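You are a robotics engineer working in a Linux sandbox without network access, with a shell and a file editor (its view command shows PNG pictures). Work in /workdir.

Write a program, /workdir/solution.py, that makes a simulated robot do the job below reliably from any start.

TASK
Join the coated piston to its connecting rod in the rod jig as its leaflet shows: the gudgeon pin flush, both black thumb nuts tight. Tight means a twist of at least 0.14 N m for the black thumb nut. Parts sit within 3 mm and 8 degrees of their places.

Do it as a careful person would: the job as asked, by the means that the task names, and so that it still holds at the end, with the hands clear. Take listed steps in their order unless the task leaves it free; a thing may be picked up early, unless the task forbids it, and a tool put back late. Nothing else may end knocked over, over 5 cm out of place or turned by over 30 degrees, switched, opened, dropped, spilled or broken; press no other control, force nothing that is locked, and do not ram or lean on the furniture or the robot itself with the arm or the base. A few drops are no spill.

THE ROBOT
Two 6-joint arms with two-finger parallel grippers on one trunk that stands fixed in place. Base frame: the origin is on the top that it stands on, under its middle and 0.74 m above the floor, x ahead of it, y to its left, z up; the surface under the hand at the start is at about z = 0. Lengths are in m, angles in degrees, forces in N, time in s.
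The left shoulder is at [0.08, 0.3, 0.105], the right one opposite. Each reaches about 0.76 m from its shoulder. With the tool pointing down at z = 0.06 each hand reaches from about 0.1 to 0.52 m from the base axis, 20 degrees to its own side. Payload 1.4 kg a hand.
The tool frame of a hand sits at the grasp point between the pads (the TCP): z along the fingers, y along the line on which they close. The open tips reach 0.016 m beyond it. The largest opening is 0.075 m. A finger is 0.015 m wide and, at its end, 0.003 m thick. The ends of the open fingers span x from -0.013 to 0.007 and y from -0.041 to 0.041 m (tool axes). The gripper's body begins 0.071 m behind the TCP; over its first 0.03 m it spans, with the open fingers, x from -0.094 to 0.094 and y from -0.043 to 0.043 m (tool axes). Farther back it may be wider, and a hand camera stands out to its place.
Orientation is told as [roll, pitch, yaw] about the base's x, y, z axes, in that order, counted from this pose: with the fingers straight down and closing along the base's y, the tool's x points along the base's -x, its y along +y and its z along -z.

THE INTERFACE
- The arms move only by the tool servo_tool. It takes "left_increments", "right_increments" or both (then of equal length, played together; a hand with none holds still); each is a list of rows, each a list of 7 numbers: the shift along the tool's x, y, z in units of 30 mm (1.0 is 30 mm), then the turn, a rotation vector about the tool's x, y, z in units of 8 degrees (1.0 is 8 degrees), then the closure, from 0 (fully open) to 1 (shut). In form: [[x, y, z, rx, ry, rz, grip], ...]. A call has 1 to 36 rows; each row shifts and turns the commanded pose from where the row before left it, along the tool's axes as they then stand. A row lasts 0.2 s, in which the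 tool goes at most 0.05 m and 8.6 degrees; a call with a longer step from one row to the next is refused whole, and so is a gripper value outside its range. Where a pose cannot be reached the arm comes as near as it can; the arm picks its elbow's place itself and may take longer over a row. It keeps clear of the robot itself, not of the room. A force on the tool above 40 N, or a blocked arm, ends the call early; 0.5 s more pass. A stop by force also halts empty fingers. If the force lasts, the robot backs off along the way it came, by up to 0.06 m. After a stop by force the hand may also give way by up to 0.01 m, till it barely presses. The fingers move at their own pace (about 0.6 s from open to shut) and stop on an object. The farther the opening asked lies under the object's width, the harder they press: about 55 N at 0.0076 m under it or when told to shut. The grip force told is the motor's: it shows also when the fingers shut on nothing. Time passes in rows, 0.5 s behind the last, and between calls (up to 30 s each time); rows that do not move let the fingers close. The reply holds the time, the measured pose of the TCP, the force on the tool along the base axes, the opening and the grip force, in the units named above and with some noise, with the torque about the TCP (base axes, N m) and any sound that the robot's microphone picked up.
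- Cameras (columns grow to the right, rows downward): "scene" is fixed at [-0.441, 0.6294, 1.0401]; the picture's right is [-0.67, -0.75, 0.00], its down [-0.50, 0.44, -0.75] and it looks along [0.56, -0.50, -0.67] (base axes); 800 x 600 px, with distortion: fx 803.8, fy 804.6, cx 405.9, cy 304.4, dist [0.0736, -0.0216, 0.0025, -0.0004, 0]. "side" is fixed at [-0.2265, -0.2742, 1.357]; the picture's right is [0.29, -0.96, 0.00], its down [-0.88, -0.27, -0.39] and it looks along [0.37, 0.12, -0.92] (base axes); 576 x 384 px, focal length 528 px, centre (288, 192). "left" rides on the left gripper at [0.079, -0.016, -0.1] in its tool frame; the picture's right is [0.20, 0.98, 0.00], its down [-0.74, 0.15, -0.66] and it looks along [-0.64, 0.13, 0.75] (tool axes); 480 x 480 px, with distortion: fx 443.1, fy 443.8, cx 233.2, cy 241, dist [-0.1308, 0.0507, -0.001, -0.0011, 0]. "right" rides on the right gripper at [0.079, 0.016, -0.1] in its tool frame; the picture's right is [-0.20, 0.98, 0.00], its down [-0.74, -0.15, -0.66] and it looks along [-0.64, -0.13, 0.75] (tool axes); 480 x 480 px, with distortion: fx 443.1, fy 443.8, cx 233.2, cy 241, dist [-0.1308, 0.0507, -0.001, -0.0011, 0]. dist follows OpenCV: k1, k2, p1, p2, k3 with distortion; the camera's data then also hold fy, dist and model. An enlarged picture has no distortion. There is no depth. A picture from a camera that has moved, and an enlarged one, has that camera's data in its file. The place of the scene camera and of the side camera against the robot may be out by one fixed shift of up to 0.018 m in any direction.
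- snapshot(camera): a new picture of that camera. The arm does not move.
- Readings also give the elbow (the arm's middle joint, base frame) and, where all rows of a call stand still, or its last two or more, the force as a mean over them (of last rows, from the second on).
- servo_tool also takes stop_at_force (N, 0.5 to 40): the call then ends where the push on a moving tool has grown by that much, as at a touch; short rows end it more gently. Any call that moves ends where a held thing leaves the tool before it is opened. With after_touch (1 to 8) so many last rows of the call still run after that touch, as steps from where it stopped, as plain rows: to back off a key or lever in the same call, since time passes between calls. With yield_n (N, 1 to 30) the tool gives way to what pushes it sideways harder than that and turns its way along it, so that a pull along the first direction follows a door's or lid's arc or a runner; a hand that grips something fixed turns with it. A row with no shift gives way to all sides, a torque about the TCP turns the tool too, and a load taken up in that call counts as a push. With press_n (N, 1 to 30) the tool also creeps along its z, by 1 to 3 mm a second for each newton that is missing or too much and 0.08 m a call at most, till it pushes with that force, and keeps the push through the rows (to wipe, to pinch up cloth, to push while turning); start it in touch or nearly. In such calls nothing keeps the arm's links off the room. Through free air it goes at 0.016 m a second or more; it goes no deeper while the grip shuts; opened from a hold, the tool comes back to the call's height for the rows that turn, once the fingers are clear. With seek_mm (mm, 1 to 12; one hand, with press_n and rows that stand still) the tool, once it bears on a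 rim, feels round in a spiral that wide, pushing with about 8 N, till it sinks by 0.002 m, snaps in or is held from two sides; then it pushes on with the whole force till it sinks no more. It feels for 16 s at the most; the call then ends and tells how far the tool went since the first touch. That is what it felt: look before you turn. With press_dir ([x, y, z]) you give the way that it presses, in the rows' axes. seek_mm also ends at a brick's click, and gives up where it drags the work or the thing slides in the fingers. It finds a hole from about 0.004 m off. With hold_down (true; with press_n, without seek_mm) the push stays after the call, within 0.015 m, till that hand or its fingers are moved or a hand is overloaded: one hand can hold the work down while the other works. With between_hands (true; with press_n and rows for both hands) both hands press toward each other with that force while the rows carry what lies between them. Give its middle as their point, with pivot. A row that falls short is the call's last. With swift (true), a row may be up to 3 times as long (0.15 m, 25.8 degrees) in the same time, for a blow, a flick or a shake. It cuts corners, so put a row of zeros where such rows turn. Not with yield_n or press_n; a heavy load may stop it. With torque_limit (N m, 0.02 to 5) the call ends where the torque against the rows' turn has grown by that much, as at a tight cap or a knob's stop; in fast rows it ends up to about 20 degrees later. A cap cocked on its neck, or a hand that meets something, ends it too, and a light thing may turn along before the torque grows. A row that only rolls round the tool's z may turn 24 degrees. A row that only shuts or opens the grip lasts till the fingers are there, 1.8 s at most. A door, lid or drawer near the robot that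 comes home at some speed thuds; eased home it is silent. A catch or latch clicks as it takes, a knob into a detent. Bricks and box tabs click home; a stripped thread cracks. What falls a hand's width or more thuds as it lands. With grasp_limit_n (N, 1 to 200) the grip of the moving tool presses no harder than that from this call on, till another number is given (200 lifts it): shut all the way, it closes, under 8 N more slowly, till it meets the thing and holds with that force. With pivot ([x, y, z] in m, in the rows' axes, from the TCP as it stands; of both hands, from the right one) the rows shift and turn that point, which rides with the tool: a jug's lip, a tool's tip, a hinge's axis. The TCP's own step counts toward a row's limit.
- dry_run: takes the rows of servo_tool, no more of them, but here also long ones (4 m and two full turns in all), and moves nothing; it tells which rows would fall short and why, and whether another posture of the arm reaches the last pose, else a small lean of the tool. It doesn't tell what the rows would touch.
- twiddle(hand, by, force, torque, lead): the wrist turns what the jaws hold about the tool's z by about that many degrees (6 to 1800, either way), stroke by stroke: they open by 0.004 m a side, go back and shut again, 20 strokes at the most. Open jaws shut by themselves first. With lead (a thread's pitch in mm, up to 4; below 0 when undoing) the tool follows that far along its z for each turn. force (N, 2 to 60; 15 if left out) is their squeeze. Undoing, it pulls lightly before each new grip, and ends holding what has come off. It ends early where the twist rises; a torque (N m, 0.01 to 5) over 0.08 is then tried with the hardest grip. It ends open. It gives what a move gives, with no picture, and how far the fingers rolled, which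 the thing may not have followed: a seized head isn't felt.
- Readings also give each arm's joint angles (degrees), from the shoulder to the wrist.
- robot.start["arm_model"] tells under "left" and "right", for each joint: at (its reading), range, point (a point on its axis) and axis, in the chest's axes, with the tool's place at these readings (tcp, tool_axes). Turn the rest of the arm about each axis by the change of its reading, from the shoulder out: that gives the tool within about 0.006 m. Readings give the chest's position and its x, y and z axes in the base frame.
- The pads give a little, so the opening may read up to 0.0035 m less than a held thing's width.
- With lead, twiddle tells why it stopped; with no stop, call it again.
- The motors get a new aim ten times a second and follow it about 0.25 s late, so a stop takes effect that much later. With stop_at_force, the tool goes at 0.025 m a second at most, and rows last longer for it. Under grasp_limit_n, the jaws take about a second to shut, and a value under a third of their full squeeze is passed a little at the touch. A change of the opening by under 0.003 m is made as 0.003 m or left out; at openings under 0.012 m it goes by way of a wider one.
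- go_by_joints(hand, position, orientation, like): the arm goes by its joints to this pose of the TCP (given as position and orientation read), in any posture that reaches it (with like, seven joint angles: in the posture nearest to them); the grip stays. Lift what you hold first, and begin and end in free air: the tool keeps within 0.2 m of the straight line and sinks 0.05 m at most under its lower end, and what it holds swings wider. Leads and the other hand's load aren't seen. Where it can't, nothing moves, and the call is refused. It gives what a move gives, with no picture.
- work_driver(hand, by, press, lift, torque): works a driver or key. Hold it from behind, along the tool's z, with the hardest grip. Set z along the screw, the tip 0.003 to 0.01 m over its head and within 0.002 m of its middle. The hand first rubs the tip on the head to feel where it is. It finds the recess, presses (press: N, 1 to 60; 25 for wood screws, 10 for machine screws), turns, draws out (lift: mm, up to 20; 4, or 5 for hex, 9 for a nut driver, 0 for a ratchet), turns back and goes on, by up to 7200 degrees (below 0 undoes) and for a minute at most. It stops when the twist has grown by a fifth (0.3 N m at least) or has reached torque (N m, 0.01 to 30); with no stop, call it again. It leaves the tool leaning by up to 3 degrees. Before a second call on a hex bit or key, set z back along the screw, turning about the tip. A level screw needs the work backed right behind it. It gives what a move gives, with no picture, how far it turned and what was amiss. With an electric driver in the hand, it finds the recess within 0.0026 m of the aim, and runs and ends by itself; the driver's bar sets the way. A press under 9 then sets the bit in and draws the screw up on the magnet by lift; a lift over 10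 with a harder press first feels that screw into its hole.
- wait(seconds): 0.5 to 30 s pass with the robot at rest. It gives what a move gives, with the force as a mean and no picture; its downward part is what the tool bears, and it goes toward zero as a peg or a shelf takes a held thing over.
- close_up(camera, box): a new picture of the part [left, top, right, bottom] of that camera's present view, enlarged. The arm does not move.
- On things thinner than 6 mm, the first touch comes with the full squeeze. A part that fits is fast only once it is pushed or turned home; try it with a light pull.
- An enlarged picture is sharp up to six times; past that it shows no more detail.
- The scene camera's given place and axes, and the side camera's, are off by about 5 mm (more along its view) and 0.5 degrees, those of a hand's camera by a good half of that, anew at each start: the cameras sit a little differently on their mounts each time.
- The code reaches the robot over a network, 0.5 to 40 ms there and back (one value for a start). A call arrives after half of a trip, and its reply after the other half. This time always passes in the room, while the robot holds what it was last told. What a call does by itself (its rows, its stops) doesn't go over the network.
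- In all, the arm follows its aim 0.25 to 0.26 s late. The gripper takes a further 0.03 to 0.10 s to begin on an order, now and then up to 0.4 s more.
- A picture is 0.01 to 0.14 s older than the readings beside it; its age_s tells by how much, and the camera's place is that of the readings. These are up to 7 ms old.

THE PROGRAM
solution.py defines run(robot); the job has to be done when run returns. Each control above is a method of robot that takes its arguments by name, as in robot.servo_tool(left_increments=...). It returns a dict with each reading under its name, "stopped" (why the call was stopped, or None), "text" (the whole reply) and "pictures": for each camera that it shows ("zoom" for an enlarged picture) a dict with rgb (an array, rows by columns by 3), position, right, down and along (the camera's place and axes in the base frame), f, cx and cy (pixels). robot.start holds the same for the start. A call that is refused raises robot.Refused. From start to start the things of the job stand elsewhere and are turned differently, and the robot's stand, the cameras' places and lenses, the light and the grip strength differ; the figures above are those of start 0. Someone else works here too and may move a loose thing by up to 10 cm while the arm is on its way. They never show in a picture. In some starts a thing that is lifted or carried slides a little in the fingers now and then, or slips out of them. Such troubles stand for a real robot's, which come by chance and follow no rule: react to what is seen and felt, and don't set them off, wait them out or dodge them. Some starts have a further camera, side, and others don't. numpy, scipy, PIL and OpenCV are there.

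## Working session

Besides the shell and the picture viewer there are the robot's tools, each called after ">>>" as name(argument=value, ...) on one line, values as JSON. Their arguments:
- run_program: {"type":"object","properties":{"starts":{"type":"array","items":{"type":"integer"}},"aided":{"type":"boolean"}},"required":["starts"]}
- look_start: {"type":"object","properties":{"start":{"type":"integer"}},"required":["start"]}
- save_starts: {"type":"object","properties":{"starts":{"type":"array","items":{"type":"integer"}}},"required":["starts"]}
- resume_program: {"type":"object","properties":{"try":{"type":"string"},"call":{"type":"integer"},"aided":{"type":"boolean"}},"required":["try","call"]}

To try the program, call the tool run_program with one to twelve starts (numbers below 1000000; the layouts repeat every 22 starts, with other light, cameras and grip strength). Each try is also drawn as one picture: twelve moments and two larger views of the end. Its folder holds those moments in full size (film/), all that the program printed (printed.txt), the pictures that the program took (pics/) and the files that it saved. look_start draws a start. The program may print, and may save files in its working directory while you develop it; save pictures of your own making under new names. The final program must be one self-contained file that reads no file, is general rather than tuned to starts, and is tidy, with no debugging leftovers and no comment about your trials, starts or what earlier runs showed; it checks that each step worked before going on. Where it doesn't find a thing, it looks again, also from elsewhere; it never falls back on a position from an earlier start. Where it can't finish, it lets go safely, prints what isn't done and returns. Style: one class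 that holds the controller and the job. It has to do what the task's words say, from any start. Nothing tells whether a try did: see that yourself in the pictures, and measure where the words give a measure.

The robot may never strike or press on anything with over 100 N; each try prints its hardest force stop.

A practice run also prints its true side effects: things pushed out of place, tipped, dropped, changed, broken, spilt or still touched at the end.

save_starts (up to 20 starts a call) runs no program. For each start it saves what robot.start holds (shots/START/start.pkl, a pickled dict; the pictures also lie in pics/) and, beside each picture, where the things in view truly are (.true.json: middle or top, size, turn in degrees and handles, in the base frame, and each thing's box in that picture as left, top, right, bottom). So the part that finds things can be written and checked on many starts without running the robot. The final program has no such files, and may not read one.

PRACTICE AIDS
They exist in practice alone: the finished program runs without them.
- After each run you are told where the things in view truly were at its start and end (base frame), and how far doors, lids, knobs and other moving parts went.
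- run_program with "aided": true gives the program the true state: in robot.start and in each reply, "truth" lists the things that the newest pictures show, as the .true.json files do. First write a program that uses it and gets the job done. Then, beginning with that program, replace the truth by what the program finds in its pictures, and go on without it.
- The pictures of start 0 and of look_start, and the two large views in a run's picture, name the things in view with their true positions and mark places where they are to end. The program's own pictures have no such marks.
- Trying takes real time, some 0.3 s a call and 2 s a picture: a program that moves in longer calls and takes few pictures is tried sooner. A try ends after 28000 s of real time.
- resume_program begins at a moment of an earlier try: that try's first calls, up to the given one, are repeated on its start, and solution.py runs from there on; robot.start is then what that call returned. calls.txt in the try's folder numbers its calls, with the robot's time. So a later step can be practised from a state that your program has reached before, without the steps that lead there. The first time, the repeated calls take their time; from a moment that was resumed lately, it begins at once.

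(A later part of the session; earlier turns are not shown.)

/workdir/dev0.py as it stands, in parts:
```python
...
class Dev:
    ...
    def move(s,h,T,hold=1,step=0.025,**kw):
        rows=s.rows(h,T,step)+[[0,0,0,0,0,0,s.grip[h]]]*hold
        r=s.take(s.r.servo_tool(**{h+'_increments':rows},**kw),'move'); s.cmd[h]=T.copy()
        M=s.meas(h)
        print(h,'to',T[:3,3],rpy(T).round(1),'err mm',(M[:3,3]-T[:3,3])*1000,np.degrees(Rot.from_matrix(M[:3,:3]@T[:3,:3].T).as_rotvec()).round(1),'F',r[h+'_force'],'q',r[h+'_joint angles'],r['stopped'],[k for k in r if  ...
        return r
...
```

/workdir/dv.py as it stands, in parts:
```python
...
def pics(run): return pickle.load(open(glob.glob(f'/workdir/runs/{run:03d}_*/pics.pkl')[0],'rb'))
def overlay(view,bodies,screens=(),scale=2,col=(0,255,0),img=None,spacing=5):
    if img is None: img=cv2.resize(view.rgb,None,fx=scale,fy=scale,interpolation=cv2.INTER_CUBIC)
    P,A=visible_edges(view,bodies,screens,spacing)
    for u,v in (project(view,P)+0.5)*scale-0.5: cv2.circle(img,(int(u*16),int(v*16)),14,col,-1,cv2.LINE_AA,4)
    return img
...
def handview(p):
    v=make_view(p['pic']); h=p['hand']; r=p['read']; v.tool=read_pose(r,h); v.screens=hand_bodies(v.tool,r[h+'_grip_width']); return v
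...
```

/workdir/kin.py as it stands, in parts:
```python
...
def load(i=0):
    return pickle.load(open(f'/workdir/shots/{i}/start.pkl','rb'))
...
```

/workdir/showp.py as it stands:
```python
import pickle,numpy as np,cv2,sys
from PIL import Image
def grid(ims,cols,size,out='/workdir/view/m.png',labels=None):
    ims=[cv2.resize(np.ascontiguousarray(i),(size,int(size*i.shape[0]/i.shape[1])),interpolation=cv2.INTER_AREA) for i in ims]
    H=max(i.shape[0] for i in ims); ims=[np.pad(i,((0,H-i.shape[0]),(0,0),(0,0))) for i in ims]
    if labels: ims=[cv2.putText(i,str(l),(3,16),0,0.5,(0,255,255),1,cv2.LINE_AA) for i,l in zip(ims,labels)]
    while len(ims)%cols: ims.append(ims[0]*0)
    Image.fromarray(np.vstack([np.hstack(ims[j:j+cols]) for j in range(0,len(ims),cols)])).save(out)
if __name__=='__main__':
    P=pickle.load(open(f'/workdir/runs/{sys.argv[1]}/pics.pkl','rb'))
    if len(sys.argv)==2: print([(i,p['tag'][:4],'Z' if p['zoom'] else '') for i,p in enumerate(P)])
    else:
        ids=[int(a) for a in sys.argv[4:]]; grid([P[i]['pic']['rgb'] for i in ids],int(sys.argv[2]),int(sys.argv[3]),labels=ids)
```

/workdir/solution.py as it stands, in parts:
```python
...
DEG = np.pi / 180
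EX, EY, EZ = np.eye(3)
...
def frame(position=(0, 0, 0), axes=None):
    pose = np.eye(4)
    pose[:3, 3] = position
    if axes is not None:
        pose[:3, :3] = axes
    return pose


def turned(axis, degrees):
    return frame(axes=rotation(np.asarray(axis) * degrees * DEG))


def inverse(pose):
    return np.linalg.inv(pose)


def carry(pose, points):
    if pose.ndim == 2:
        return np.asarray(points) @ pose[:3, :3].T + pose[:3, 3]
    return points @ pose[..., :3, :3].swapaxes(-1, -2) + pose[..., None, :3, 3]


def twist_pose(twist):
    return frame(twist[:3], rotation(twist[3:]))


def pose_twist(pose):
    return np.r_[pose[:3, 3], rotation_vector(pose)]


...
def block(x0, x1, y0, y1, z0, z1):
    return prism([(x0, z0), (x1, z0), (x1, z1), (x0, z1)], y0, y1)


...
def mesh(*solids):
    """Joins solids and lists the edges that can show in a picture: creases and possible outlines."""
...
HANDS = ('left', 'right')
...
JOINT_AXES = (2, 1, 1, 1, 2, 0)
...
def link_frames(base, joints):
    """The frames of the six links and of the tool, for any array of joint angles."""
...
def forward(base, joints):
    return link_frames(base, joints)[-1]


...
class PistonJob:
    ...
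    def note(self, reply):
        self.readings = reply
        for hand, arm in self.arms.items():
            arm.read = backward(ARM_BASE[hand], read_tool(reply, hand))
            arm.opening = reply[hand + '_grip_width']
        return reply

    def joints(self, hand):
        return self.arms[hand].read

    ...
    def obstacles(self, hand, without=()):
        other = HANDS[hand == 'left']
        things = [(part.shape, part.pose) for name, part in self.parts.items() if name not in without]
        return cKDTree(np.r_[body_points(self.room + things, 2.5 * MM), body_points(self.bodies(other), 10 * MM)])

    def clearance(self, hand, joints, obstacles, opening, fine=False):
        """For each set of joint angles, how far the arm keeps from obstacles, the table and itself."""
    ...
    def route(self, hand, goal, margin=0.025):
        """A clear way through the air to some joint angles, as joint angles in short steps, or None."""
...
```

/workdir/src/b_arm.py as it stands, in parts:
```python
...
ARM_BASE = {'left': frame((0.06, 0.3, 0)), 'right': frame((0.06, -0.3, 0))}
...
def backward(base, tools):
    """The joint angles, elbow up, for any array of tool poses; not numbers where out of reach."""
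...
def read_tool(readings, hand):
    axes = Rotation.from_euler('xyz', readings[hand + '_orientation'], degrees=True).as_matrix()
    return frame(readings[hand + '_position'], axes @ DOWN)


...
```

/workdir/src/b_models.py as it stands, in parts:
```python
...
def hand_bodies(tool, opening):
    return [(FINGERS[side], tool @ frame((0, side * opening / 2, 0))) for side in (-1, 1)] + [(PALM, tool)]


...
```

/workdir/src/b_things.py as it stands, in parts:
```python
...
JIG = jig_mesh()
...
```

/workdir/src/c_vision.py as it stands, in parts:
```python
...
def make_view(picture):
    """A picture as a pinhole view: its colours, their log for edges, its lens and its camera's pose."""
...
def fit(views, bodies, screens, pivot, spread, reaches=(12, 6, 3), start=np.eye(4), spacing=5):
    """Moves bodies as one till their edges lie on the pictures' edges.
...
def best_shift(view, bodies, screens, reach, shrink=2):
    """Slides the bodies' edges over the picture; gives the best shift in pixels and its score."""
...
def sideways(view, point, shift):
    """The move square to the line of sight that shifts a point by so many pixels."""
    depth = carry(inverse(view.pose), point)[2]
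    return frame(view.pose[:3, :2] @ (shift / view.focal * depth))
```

```bash
cd /workdir; cat > t12.py <<'EOF'
from dv import *
run=int(sys.argv[1]); P=pics(run); n=int(glob.glob(f'runs/{run:03d}_*')[0].split('start')[1]); J=pickle.load(open('jigs.pkl','rb'))[n%22]
out=[];ims=[]
for p in P:
    if p['tag']!='jig': continue
    v=handview(p); h=p['hand']; cam=v.pose
    best=None
    for roll in(-5,-2.5,0,2.5,5):
        T=cam@turned(EZ,roll)@inverse(cam)@J; sh,sc=best_shift(v,[(JIG,T)],[],70,3)
        if best is None or sc>best[0]: best=(sc,sideways(v,carry(T,JIG.middle),sh)@T)
    T=best[1]; f=fit([v],[(JIG,T)],[],T@frame(JIG.middle),np.array([.02,.02,.02,.1,.1,.1]),(14,10,6,4,3,3),spacing=3); T=f.move@T
    out.append(dict(hand=h,q=backward(ARM_BASE[h],v.tool),mount=inverse(v.tool)@cam,rel=inverse(cam)@T,cov=f.covariance,score=f.score,T=T))
    if len(ims)<8 and len(out)%4==0: ims.append(overlay(v,[(JIG,T)],scale=1))
print(np.array([o['score'] for o in out]).round(2))
for o in out[::4]: print(o['hand'][0],(o['q']/DEG).round(),pose_twist(inverse(J)@o['T'])*[1e3,1e3,1e3,57.3,57.3,57.3])
pickle.dump((J,out),open(f'cal{run}.pkl','wb')); grid(ims,4,400)
EOF
python t12.py 10
```

```text
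[0.58 0.57 0.6  0.58 0.53 0.58 0.63 0.62 0.59 0.64 0.59 0.62 0.63 0.61 0.41 0.64 0.46 0.37 0.65 0.38 0.62 0.6  0.34 0.66 0.35 0.67 0.64 0.38 0.59 0.62 0.44 0.63 0.66 0.35 0.62
 0.61 0.61 0.59 0.56]
r [ 10.  -2.  13.  83.  30. -36.] [10.335 -1.584 -4.704  2.343 -1.89   1.203]
r [ 71.  -9.  22.  72. -30. -12.] [-5.118  6.425 -8.472  3.909  1.049  1.722]
r [-10.  -3.  33.  73.  55.  40.] [  5.473 -11.009  -6.207   0.863  -2.3     0.844]
r [ 28.  -6.  14.  71.  14. 105.] [ 2.386 -0.874 -5.738  2.912 -1.815  1.328]
r [  61.    6.    3.   83.  -24. -111.] [-8.246  4.113 -4.226  1.747  0.75   0.881]
r [ 44. -10.   9.  76.   2.  93.] [ 0.91   3.45  -6.047  3.328 -0.905  1.371]
l [-40.  -8.  22.  47. -20. 100.] [ -1.516 -28.575  31.157  -5.506  -2.616  -4.357]
l [-94.   0.   5.  76.  34. -24.] [-32.069 -61.503  13.013  -5.398   1.53   -0.677]
l [-29.   6.  12.  55. -49. -66.] [ 10.098 -36.001  15.061  -4.25   -5.7     0.214]
l [-44.   2.  19.  42. -26. -13.] [  0.214 -45.206  25.286  -5.35   -4.22   -0.688]
```

View /workdir/view/m.png

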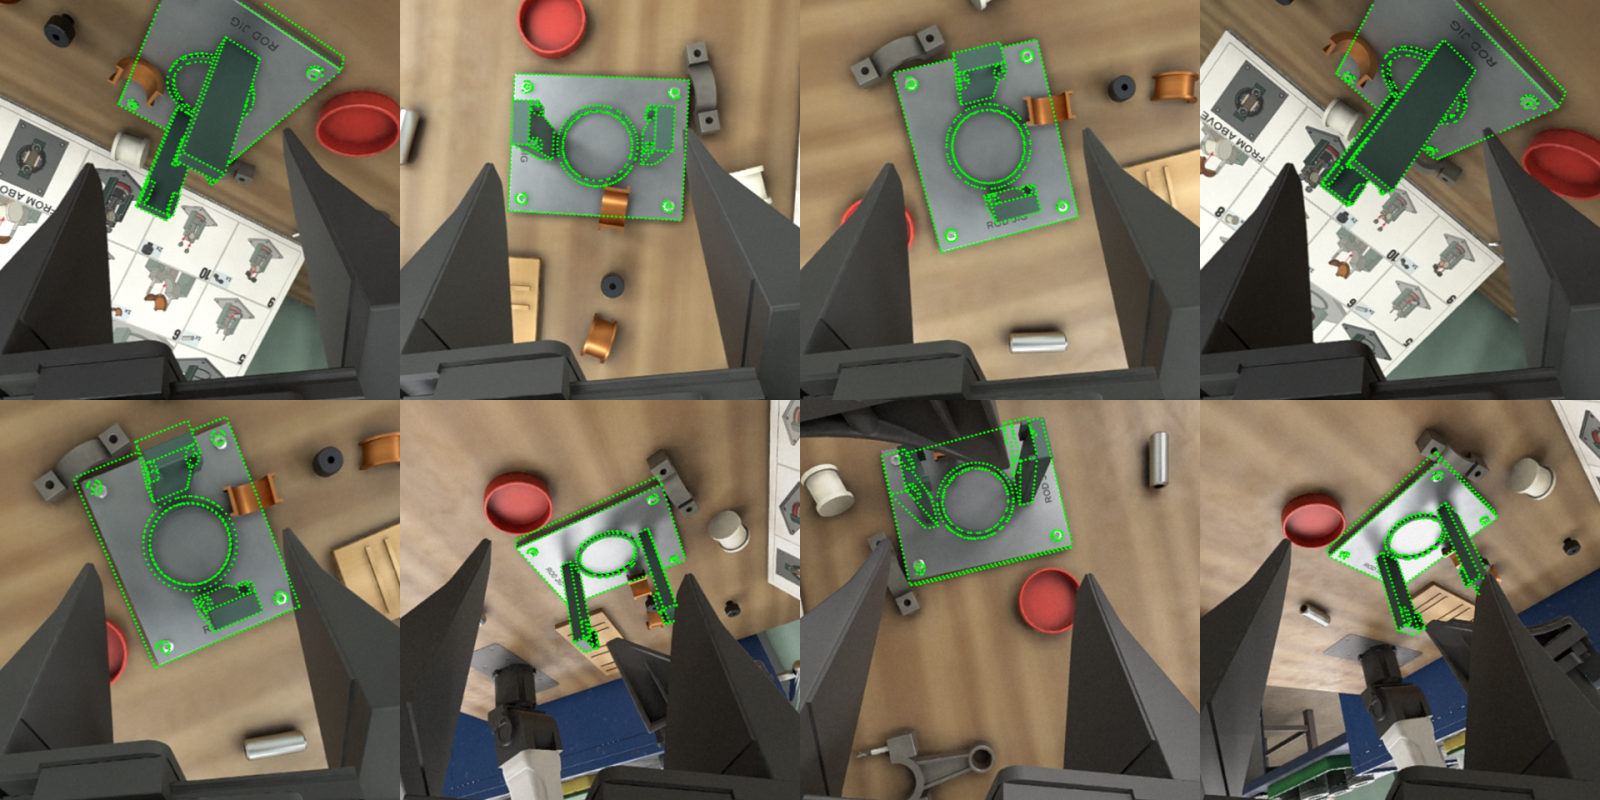

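```bash
cd /workdir; cat > t13.py <<'EOF'
from dv import *
from scipy.optimize import least_squares
J,out=pickle.load(open(f'cal{sys.argv[1]}.pkl','rb'))
def torques(h,q):
    F=link_frames(ARM_BASE[h],q); M=[(1,1.2,(0,0,.13)),(2,1.0,(.13,0,.05)),(3,.45,(.06,0,.03)),(4,.35,(.04,0,0)),(5,.6,(.1,0,-.005))]
    t=np.zeros(6)
    for k in range(6):
        for l,m,c in M:
            if l>=k: t[k]+=np.cross(carry(F[l],c)-F[k][:3,3],[0,0,-9.81*m])@F[k][:3,JOINT_AXES[k]]
    return t
for h in HANDS:
    O=[o for o in out if o['hand']==h and o['score']>.5]; tq=np.array([torques(h,o['q']) for o in O]); print(h,len(O),'torque',tq.mean(0),tq.std(0))
    for name,use in(('off',[0]),('off+mount',[0,1]),('off+mount+base',[0,1,2]),('+sag',[0,1,2,3]),('+gain',[0,1,2,4]),('+sag+gain',[0,1,2,3,4])):
        sig=np.array([[3*DEG]*6,[.003]*3+[.4*DEG]*3,[.015,.015,.002,.1*DEG,.1*DEG,.1*DEG],[.01]*6,[.02]*6])*np.isin(range(5),use)[:,None]
        def res(z,raw=False):
            x=z.reshape(5,6)*sig; R=[]
            for o,t in zip(O,tq):
                cam=forward(ARM_BASE[h]@twist_pose(x[2]),o['q']+x[0]+x[3]*t+x[4]*o['q'])@o['mount']@twist_pose(x[1])
                M=frame(JIG.middle); R.append(pose_twist(inverse(J@M)@cam@o['rel']@M))
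            R=np.array(R)
            return R if raw else np.r_[(R/([.001]*3+[.25*DEG]*3)).ravel(),z]
        z=least_squares(res,np.zeros(30)).x; R=res(z,True); x=z.reshape(5,6)*sig
        print(' %-15s'%name,np.sqrt((R**2).mean(0))*[1e3,1e3,1e3,57.3,57.3,57.3])
        if name in('off+mount+base','+sag+gain'): print('    off',x[0]/DEG,'mount',x[1]*[1e3,1e3,1e3,57.3,57.3,57.3],'base',x[2][:3]*1e3,'\n    sag deg/Nm',x[3]/DEG,'gain',x[4])
EOF
python t13.py 10
python - <<'EOF'
import solution as S,pickle,time,numpy as np
np.set_printoptions(precision=3,suppress=True,linewidth=180)
class R: start=pickle.load(open('shots/19/start.pkl','rb'))
j=S.PistonJob(R); j.jig=pickle.load(open('jigs.pkl','rb'))[19]; j.room+=[(S.JIG,j.jig),(S.FURNITURE,j.jig),(S.mesh(S.block(-250,150,-350,330,0,45)),j.jig)]
P=pickle.load(open('runs/010_start19/pics.pkl','rb')); j.note(P[-1]['read']); j.arms['left'].read=park=np.array([0,-15,-5,80,0,0])*S.DEG; h='right'
print(j.joints(h)/S.DEG,j.clearance(h,np.linspace(j.joints(h),park,12),j.obstacles(h),.075),j.route(h,park))
EOF
```

```text
left 12 torque [ 0.     4.782  5.494  0.775  0.007 -0.001] [0.    1.646 0.34  0.312 0.324 0.016]
 off             [7.587 3.659 2.963 1.2   1.26  2.053]
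 off+mount       [2.794 2.607 1.912 1.419 1.259 1.645]
 off+mount+base  [1.271 1.074 1.726 0.284 0.236 0.18 ]
    off [-1.182  0.511 -0.413  5.715  1.014 -1.404] mount [ 1.898 -1.696 -4.652  0.222  0.27   0.096] base [29.472 20.357 -1.486] 
    sag deg/Nm [0. 0. 0. 0. 0. 0.] gain [0. 0. 0. 0. 0. 0.]
 +sag            [1.182 1.047 1.587 0.273 0.275 0.172]
 +gain           [1.247 1.102 1.437 0.289 0.242 0.175]
 +sag+gain       [1.138 1.087 1.392 0.254 0.257 0.175]
    off [-1.289  0.244  0.402  4.392  1.045 -1.436] mount [ 1.848 -2.83  -3.13   0.262  0.269  0.1  ] base [29.05  21.35   0.156] 
    sag deg/Nm [ 0.     0.097 -0.227  0.679 -0.085 -0.018] gain [-0.001  0.003  0.017  0.015 -0.005 -0.001]
right 18 torque [ 0.     4.566  4.951  0.185 -0.006  0.   ] [0.    0.659 0.205 0.216 0.37  0.01 ]
 off             [3.276 6.32  2.144 0.964 0.834 0.699]
 off+mount       [2.229 2.588 2.18  0.924 0.799 0.709]
 off+mount+base  [0.698 0.535 0.381 0.129 0.162 0.116]
    off [-1.846  0.06  -0.495  3.335 -1.524 -0.521] mount [ 3.694  2.228 -7.31   0.089 -0.182 -0.368] base [ 3.475 23.849 -0.317] 
    sag deg/Nm [0. 0. 0. 0. 0. 0.] gain [0. 0. 0. 0. 0. 0.]
 +sag            [0.584 0.493 0.428 0.101 0.145 0.118]
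 +gain           [0.608 0.482 0.431 0.112 0.131 0.119]
 +sag+gain       [0.569 0.452 0.455 0.102 0.128 0.12 ]
    off [-1.789  0.383 -1.233  3.353 -1.563 -0.487] mount [ 3.644  1.547 -6.597  0.092 -0.147 -0.335] base [ 1.945 22.507  0.563] 
    sag deg/Nm [ 0.    -0.009  0.063  0.293  0.151  0.036] gain [-0.    -0.001  0.008 -0.002  0.005  0.   ]
[19.175  6.023 15.066 67.682 25.81  27.787] [0.026 0.028 0.028 0.029 0.029 0.028 0.027 0.026 0.025 0.024 0.024 0.023] None
```

```bash
cd /workdir
cat > t14.py <<'EOF'
from dv import *
R={h:[] for h in HANDS}; ims=[]
for i in range(20):
    s=pickle.load(open(f'shots/{i}/start.pkl','rb'))
    for h in HANDS:
        v=make_view(s['pictures'][h]); T=read_tool(s,h); B=hand_bodies(T,s[h+'_grip_width'])
        f=fit([v],B[:2],B[2:],v.pose,np.array([.003,.003,.005,.006,.006,.006]),(22,14,8,5,3,3),spacing=4)
        R[h].append(np.r_[f.twist*[1e3,1e3,1e3,57.3,57.3,57.3],f.score])
        if i in(19,3): ims.append(overlay(v,[(m,f.move@p) for m,p in B[:2]],B[2:]))
        if i==19: print(h,R[h][-1],np.sqrt(np.diag(f.covariance))*[1e3,1e3,1e3,57.3,57.3,57.3])
for h in HANDS: print(h,np.mean(R[h],0),np.std(R[h],0))
grid(ims[1:],3,600)
EOF
python t14.py
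```

```text
left [-1.966  2.412  2.353  0.088 -0.24   0.312  0.619] [0.325 0.458 0.302 0.214 0.127 0.154]
right [-0.979 -2.84   5.656 -0.171 -0.636  0.231  0.622] [0.328 0.322 0.201 0.176 0.133 0.128]
left [-0.176  0.391 -0.868  0.064  0.172  0.178  0.621] [1.327 2.132 3.184 0.297 0.325 0.142 0.066]
right [ 1.256 -1.416  0.658 -0.197 -0.535 -0.072  0.634] [1.158 1.749 3.829 0.19  0.364 0.182 0.048]
```

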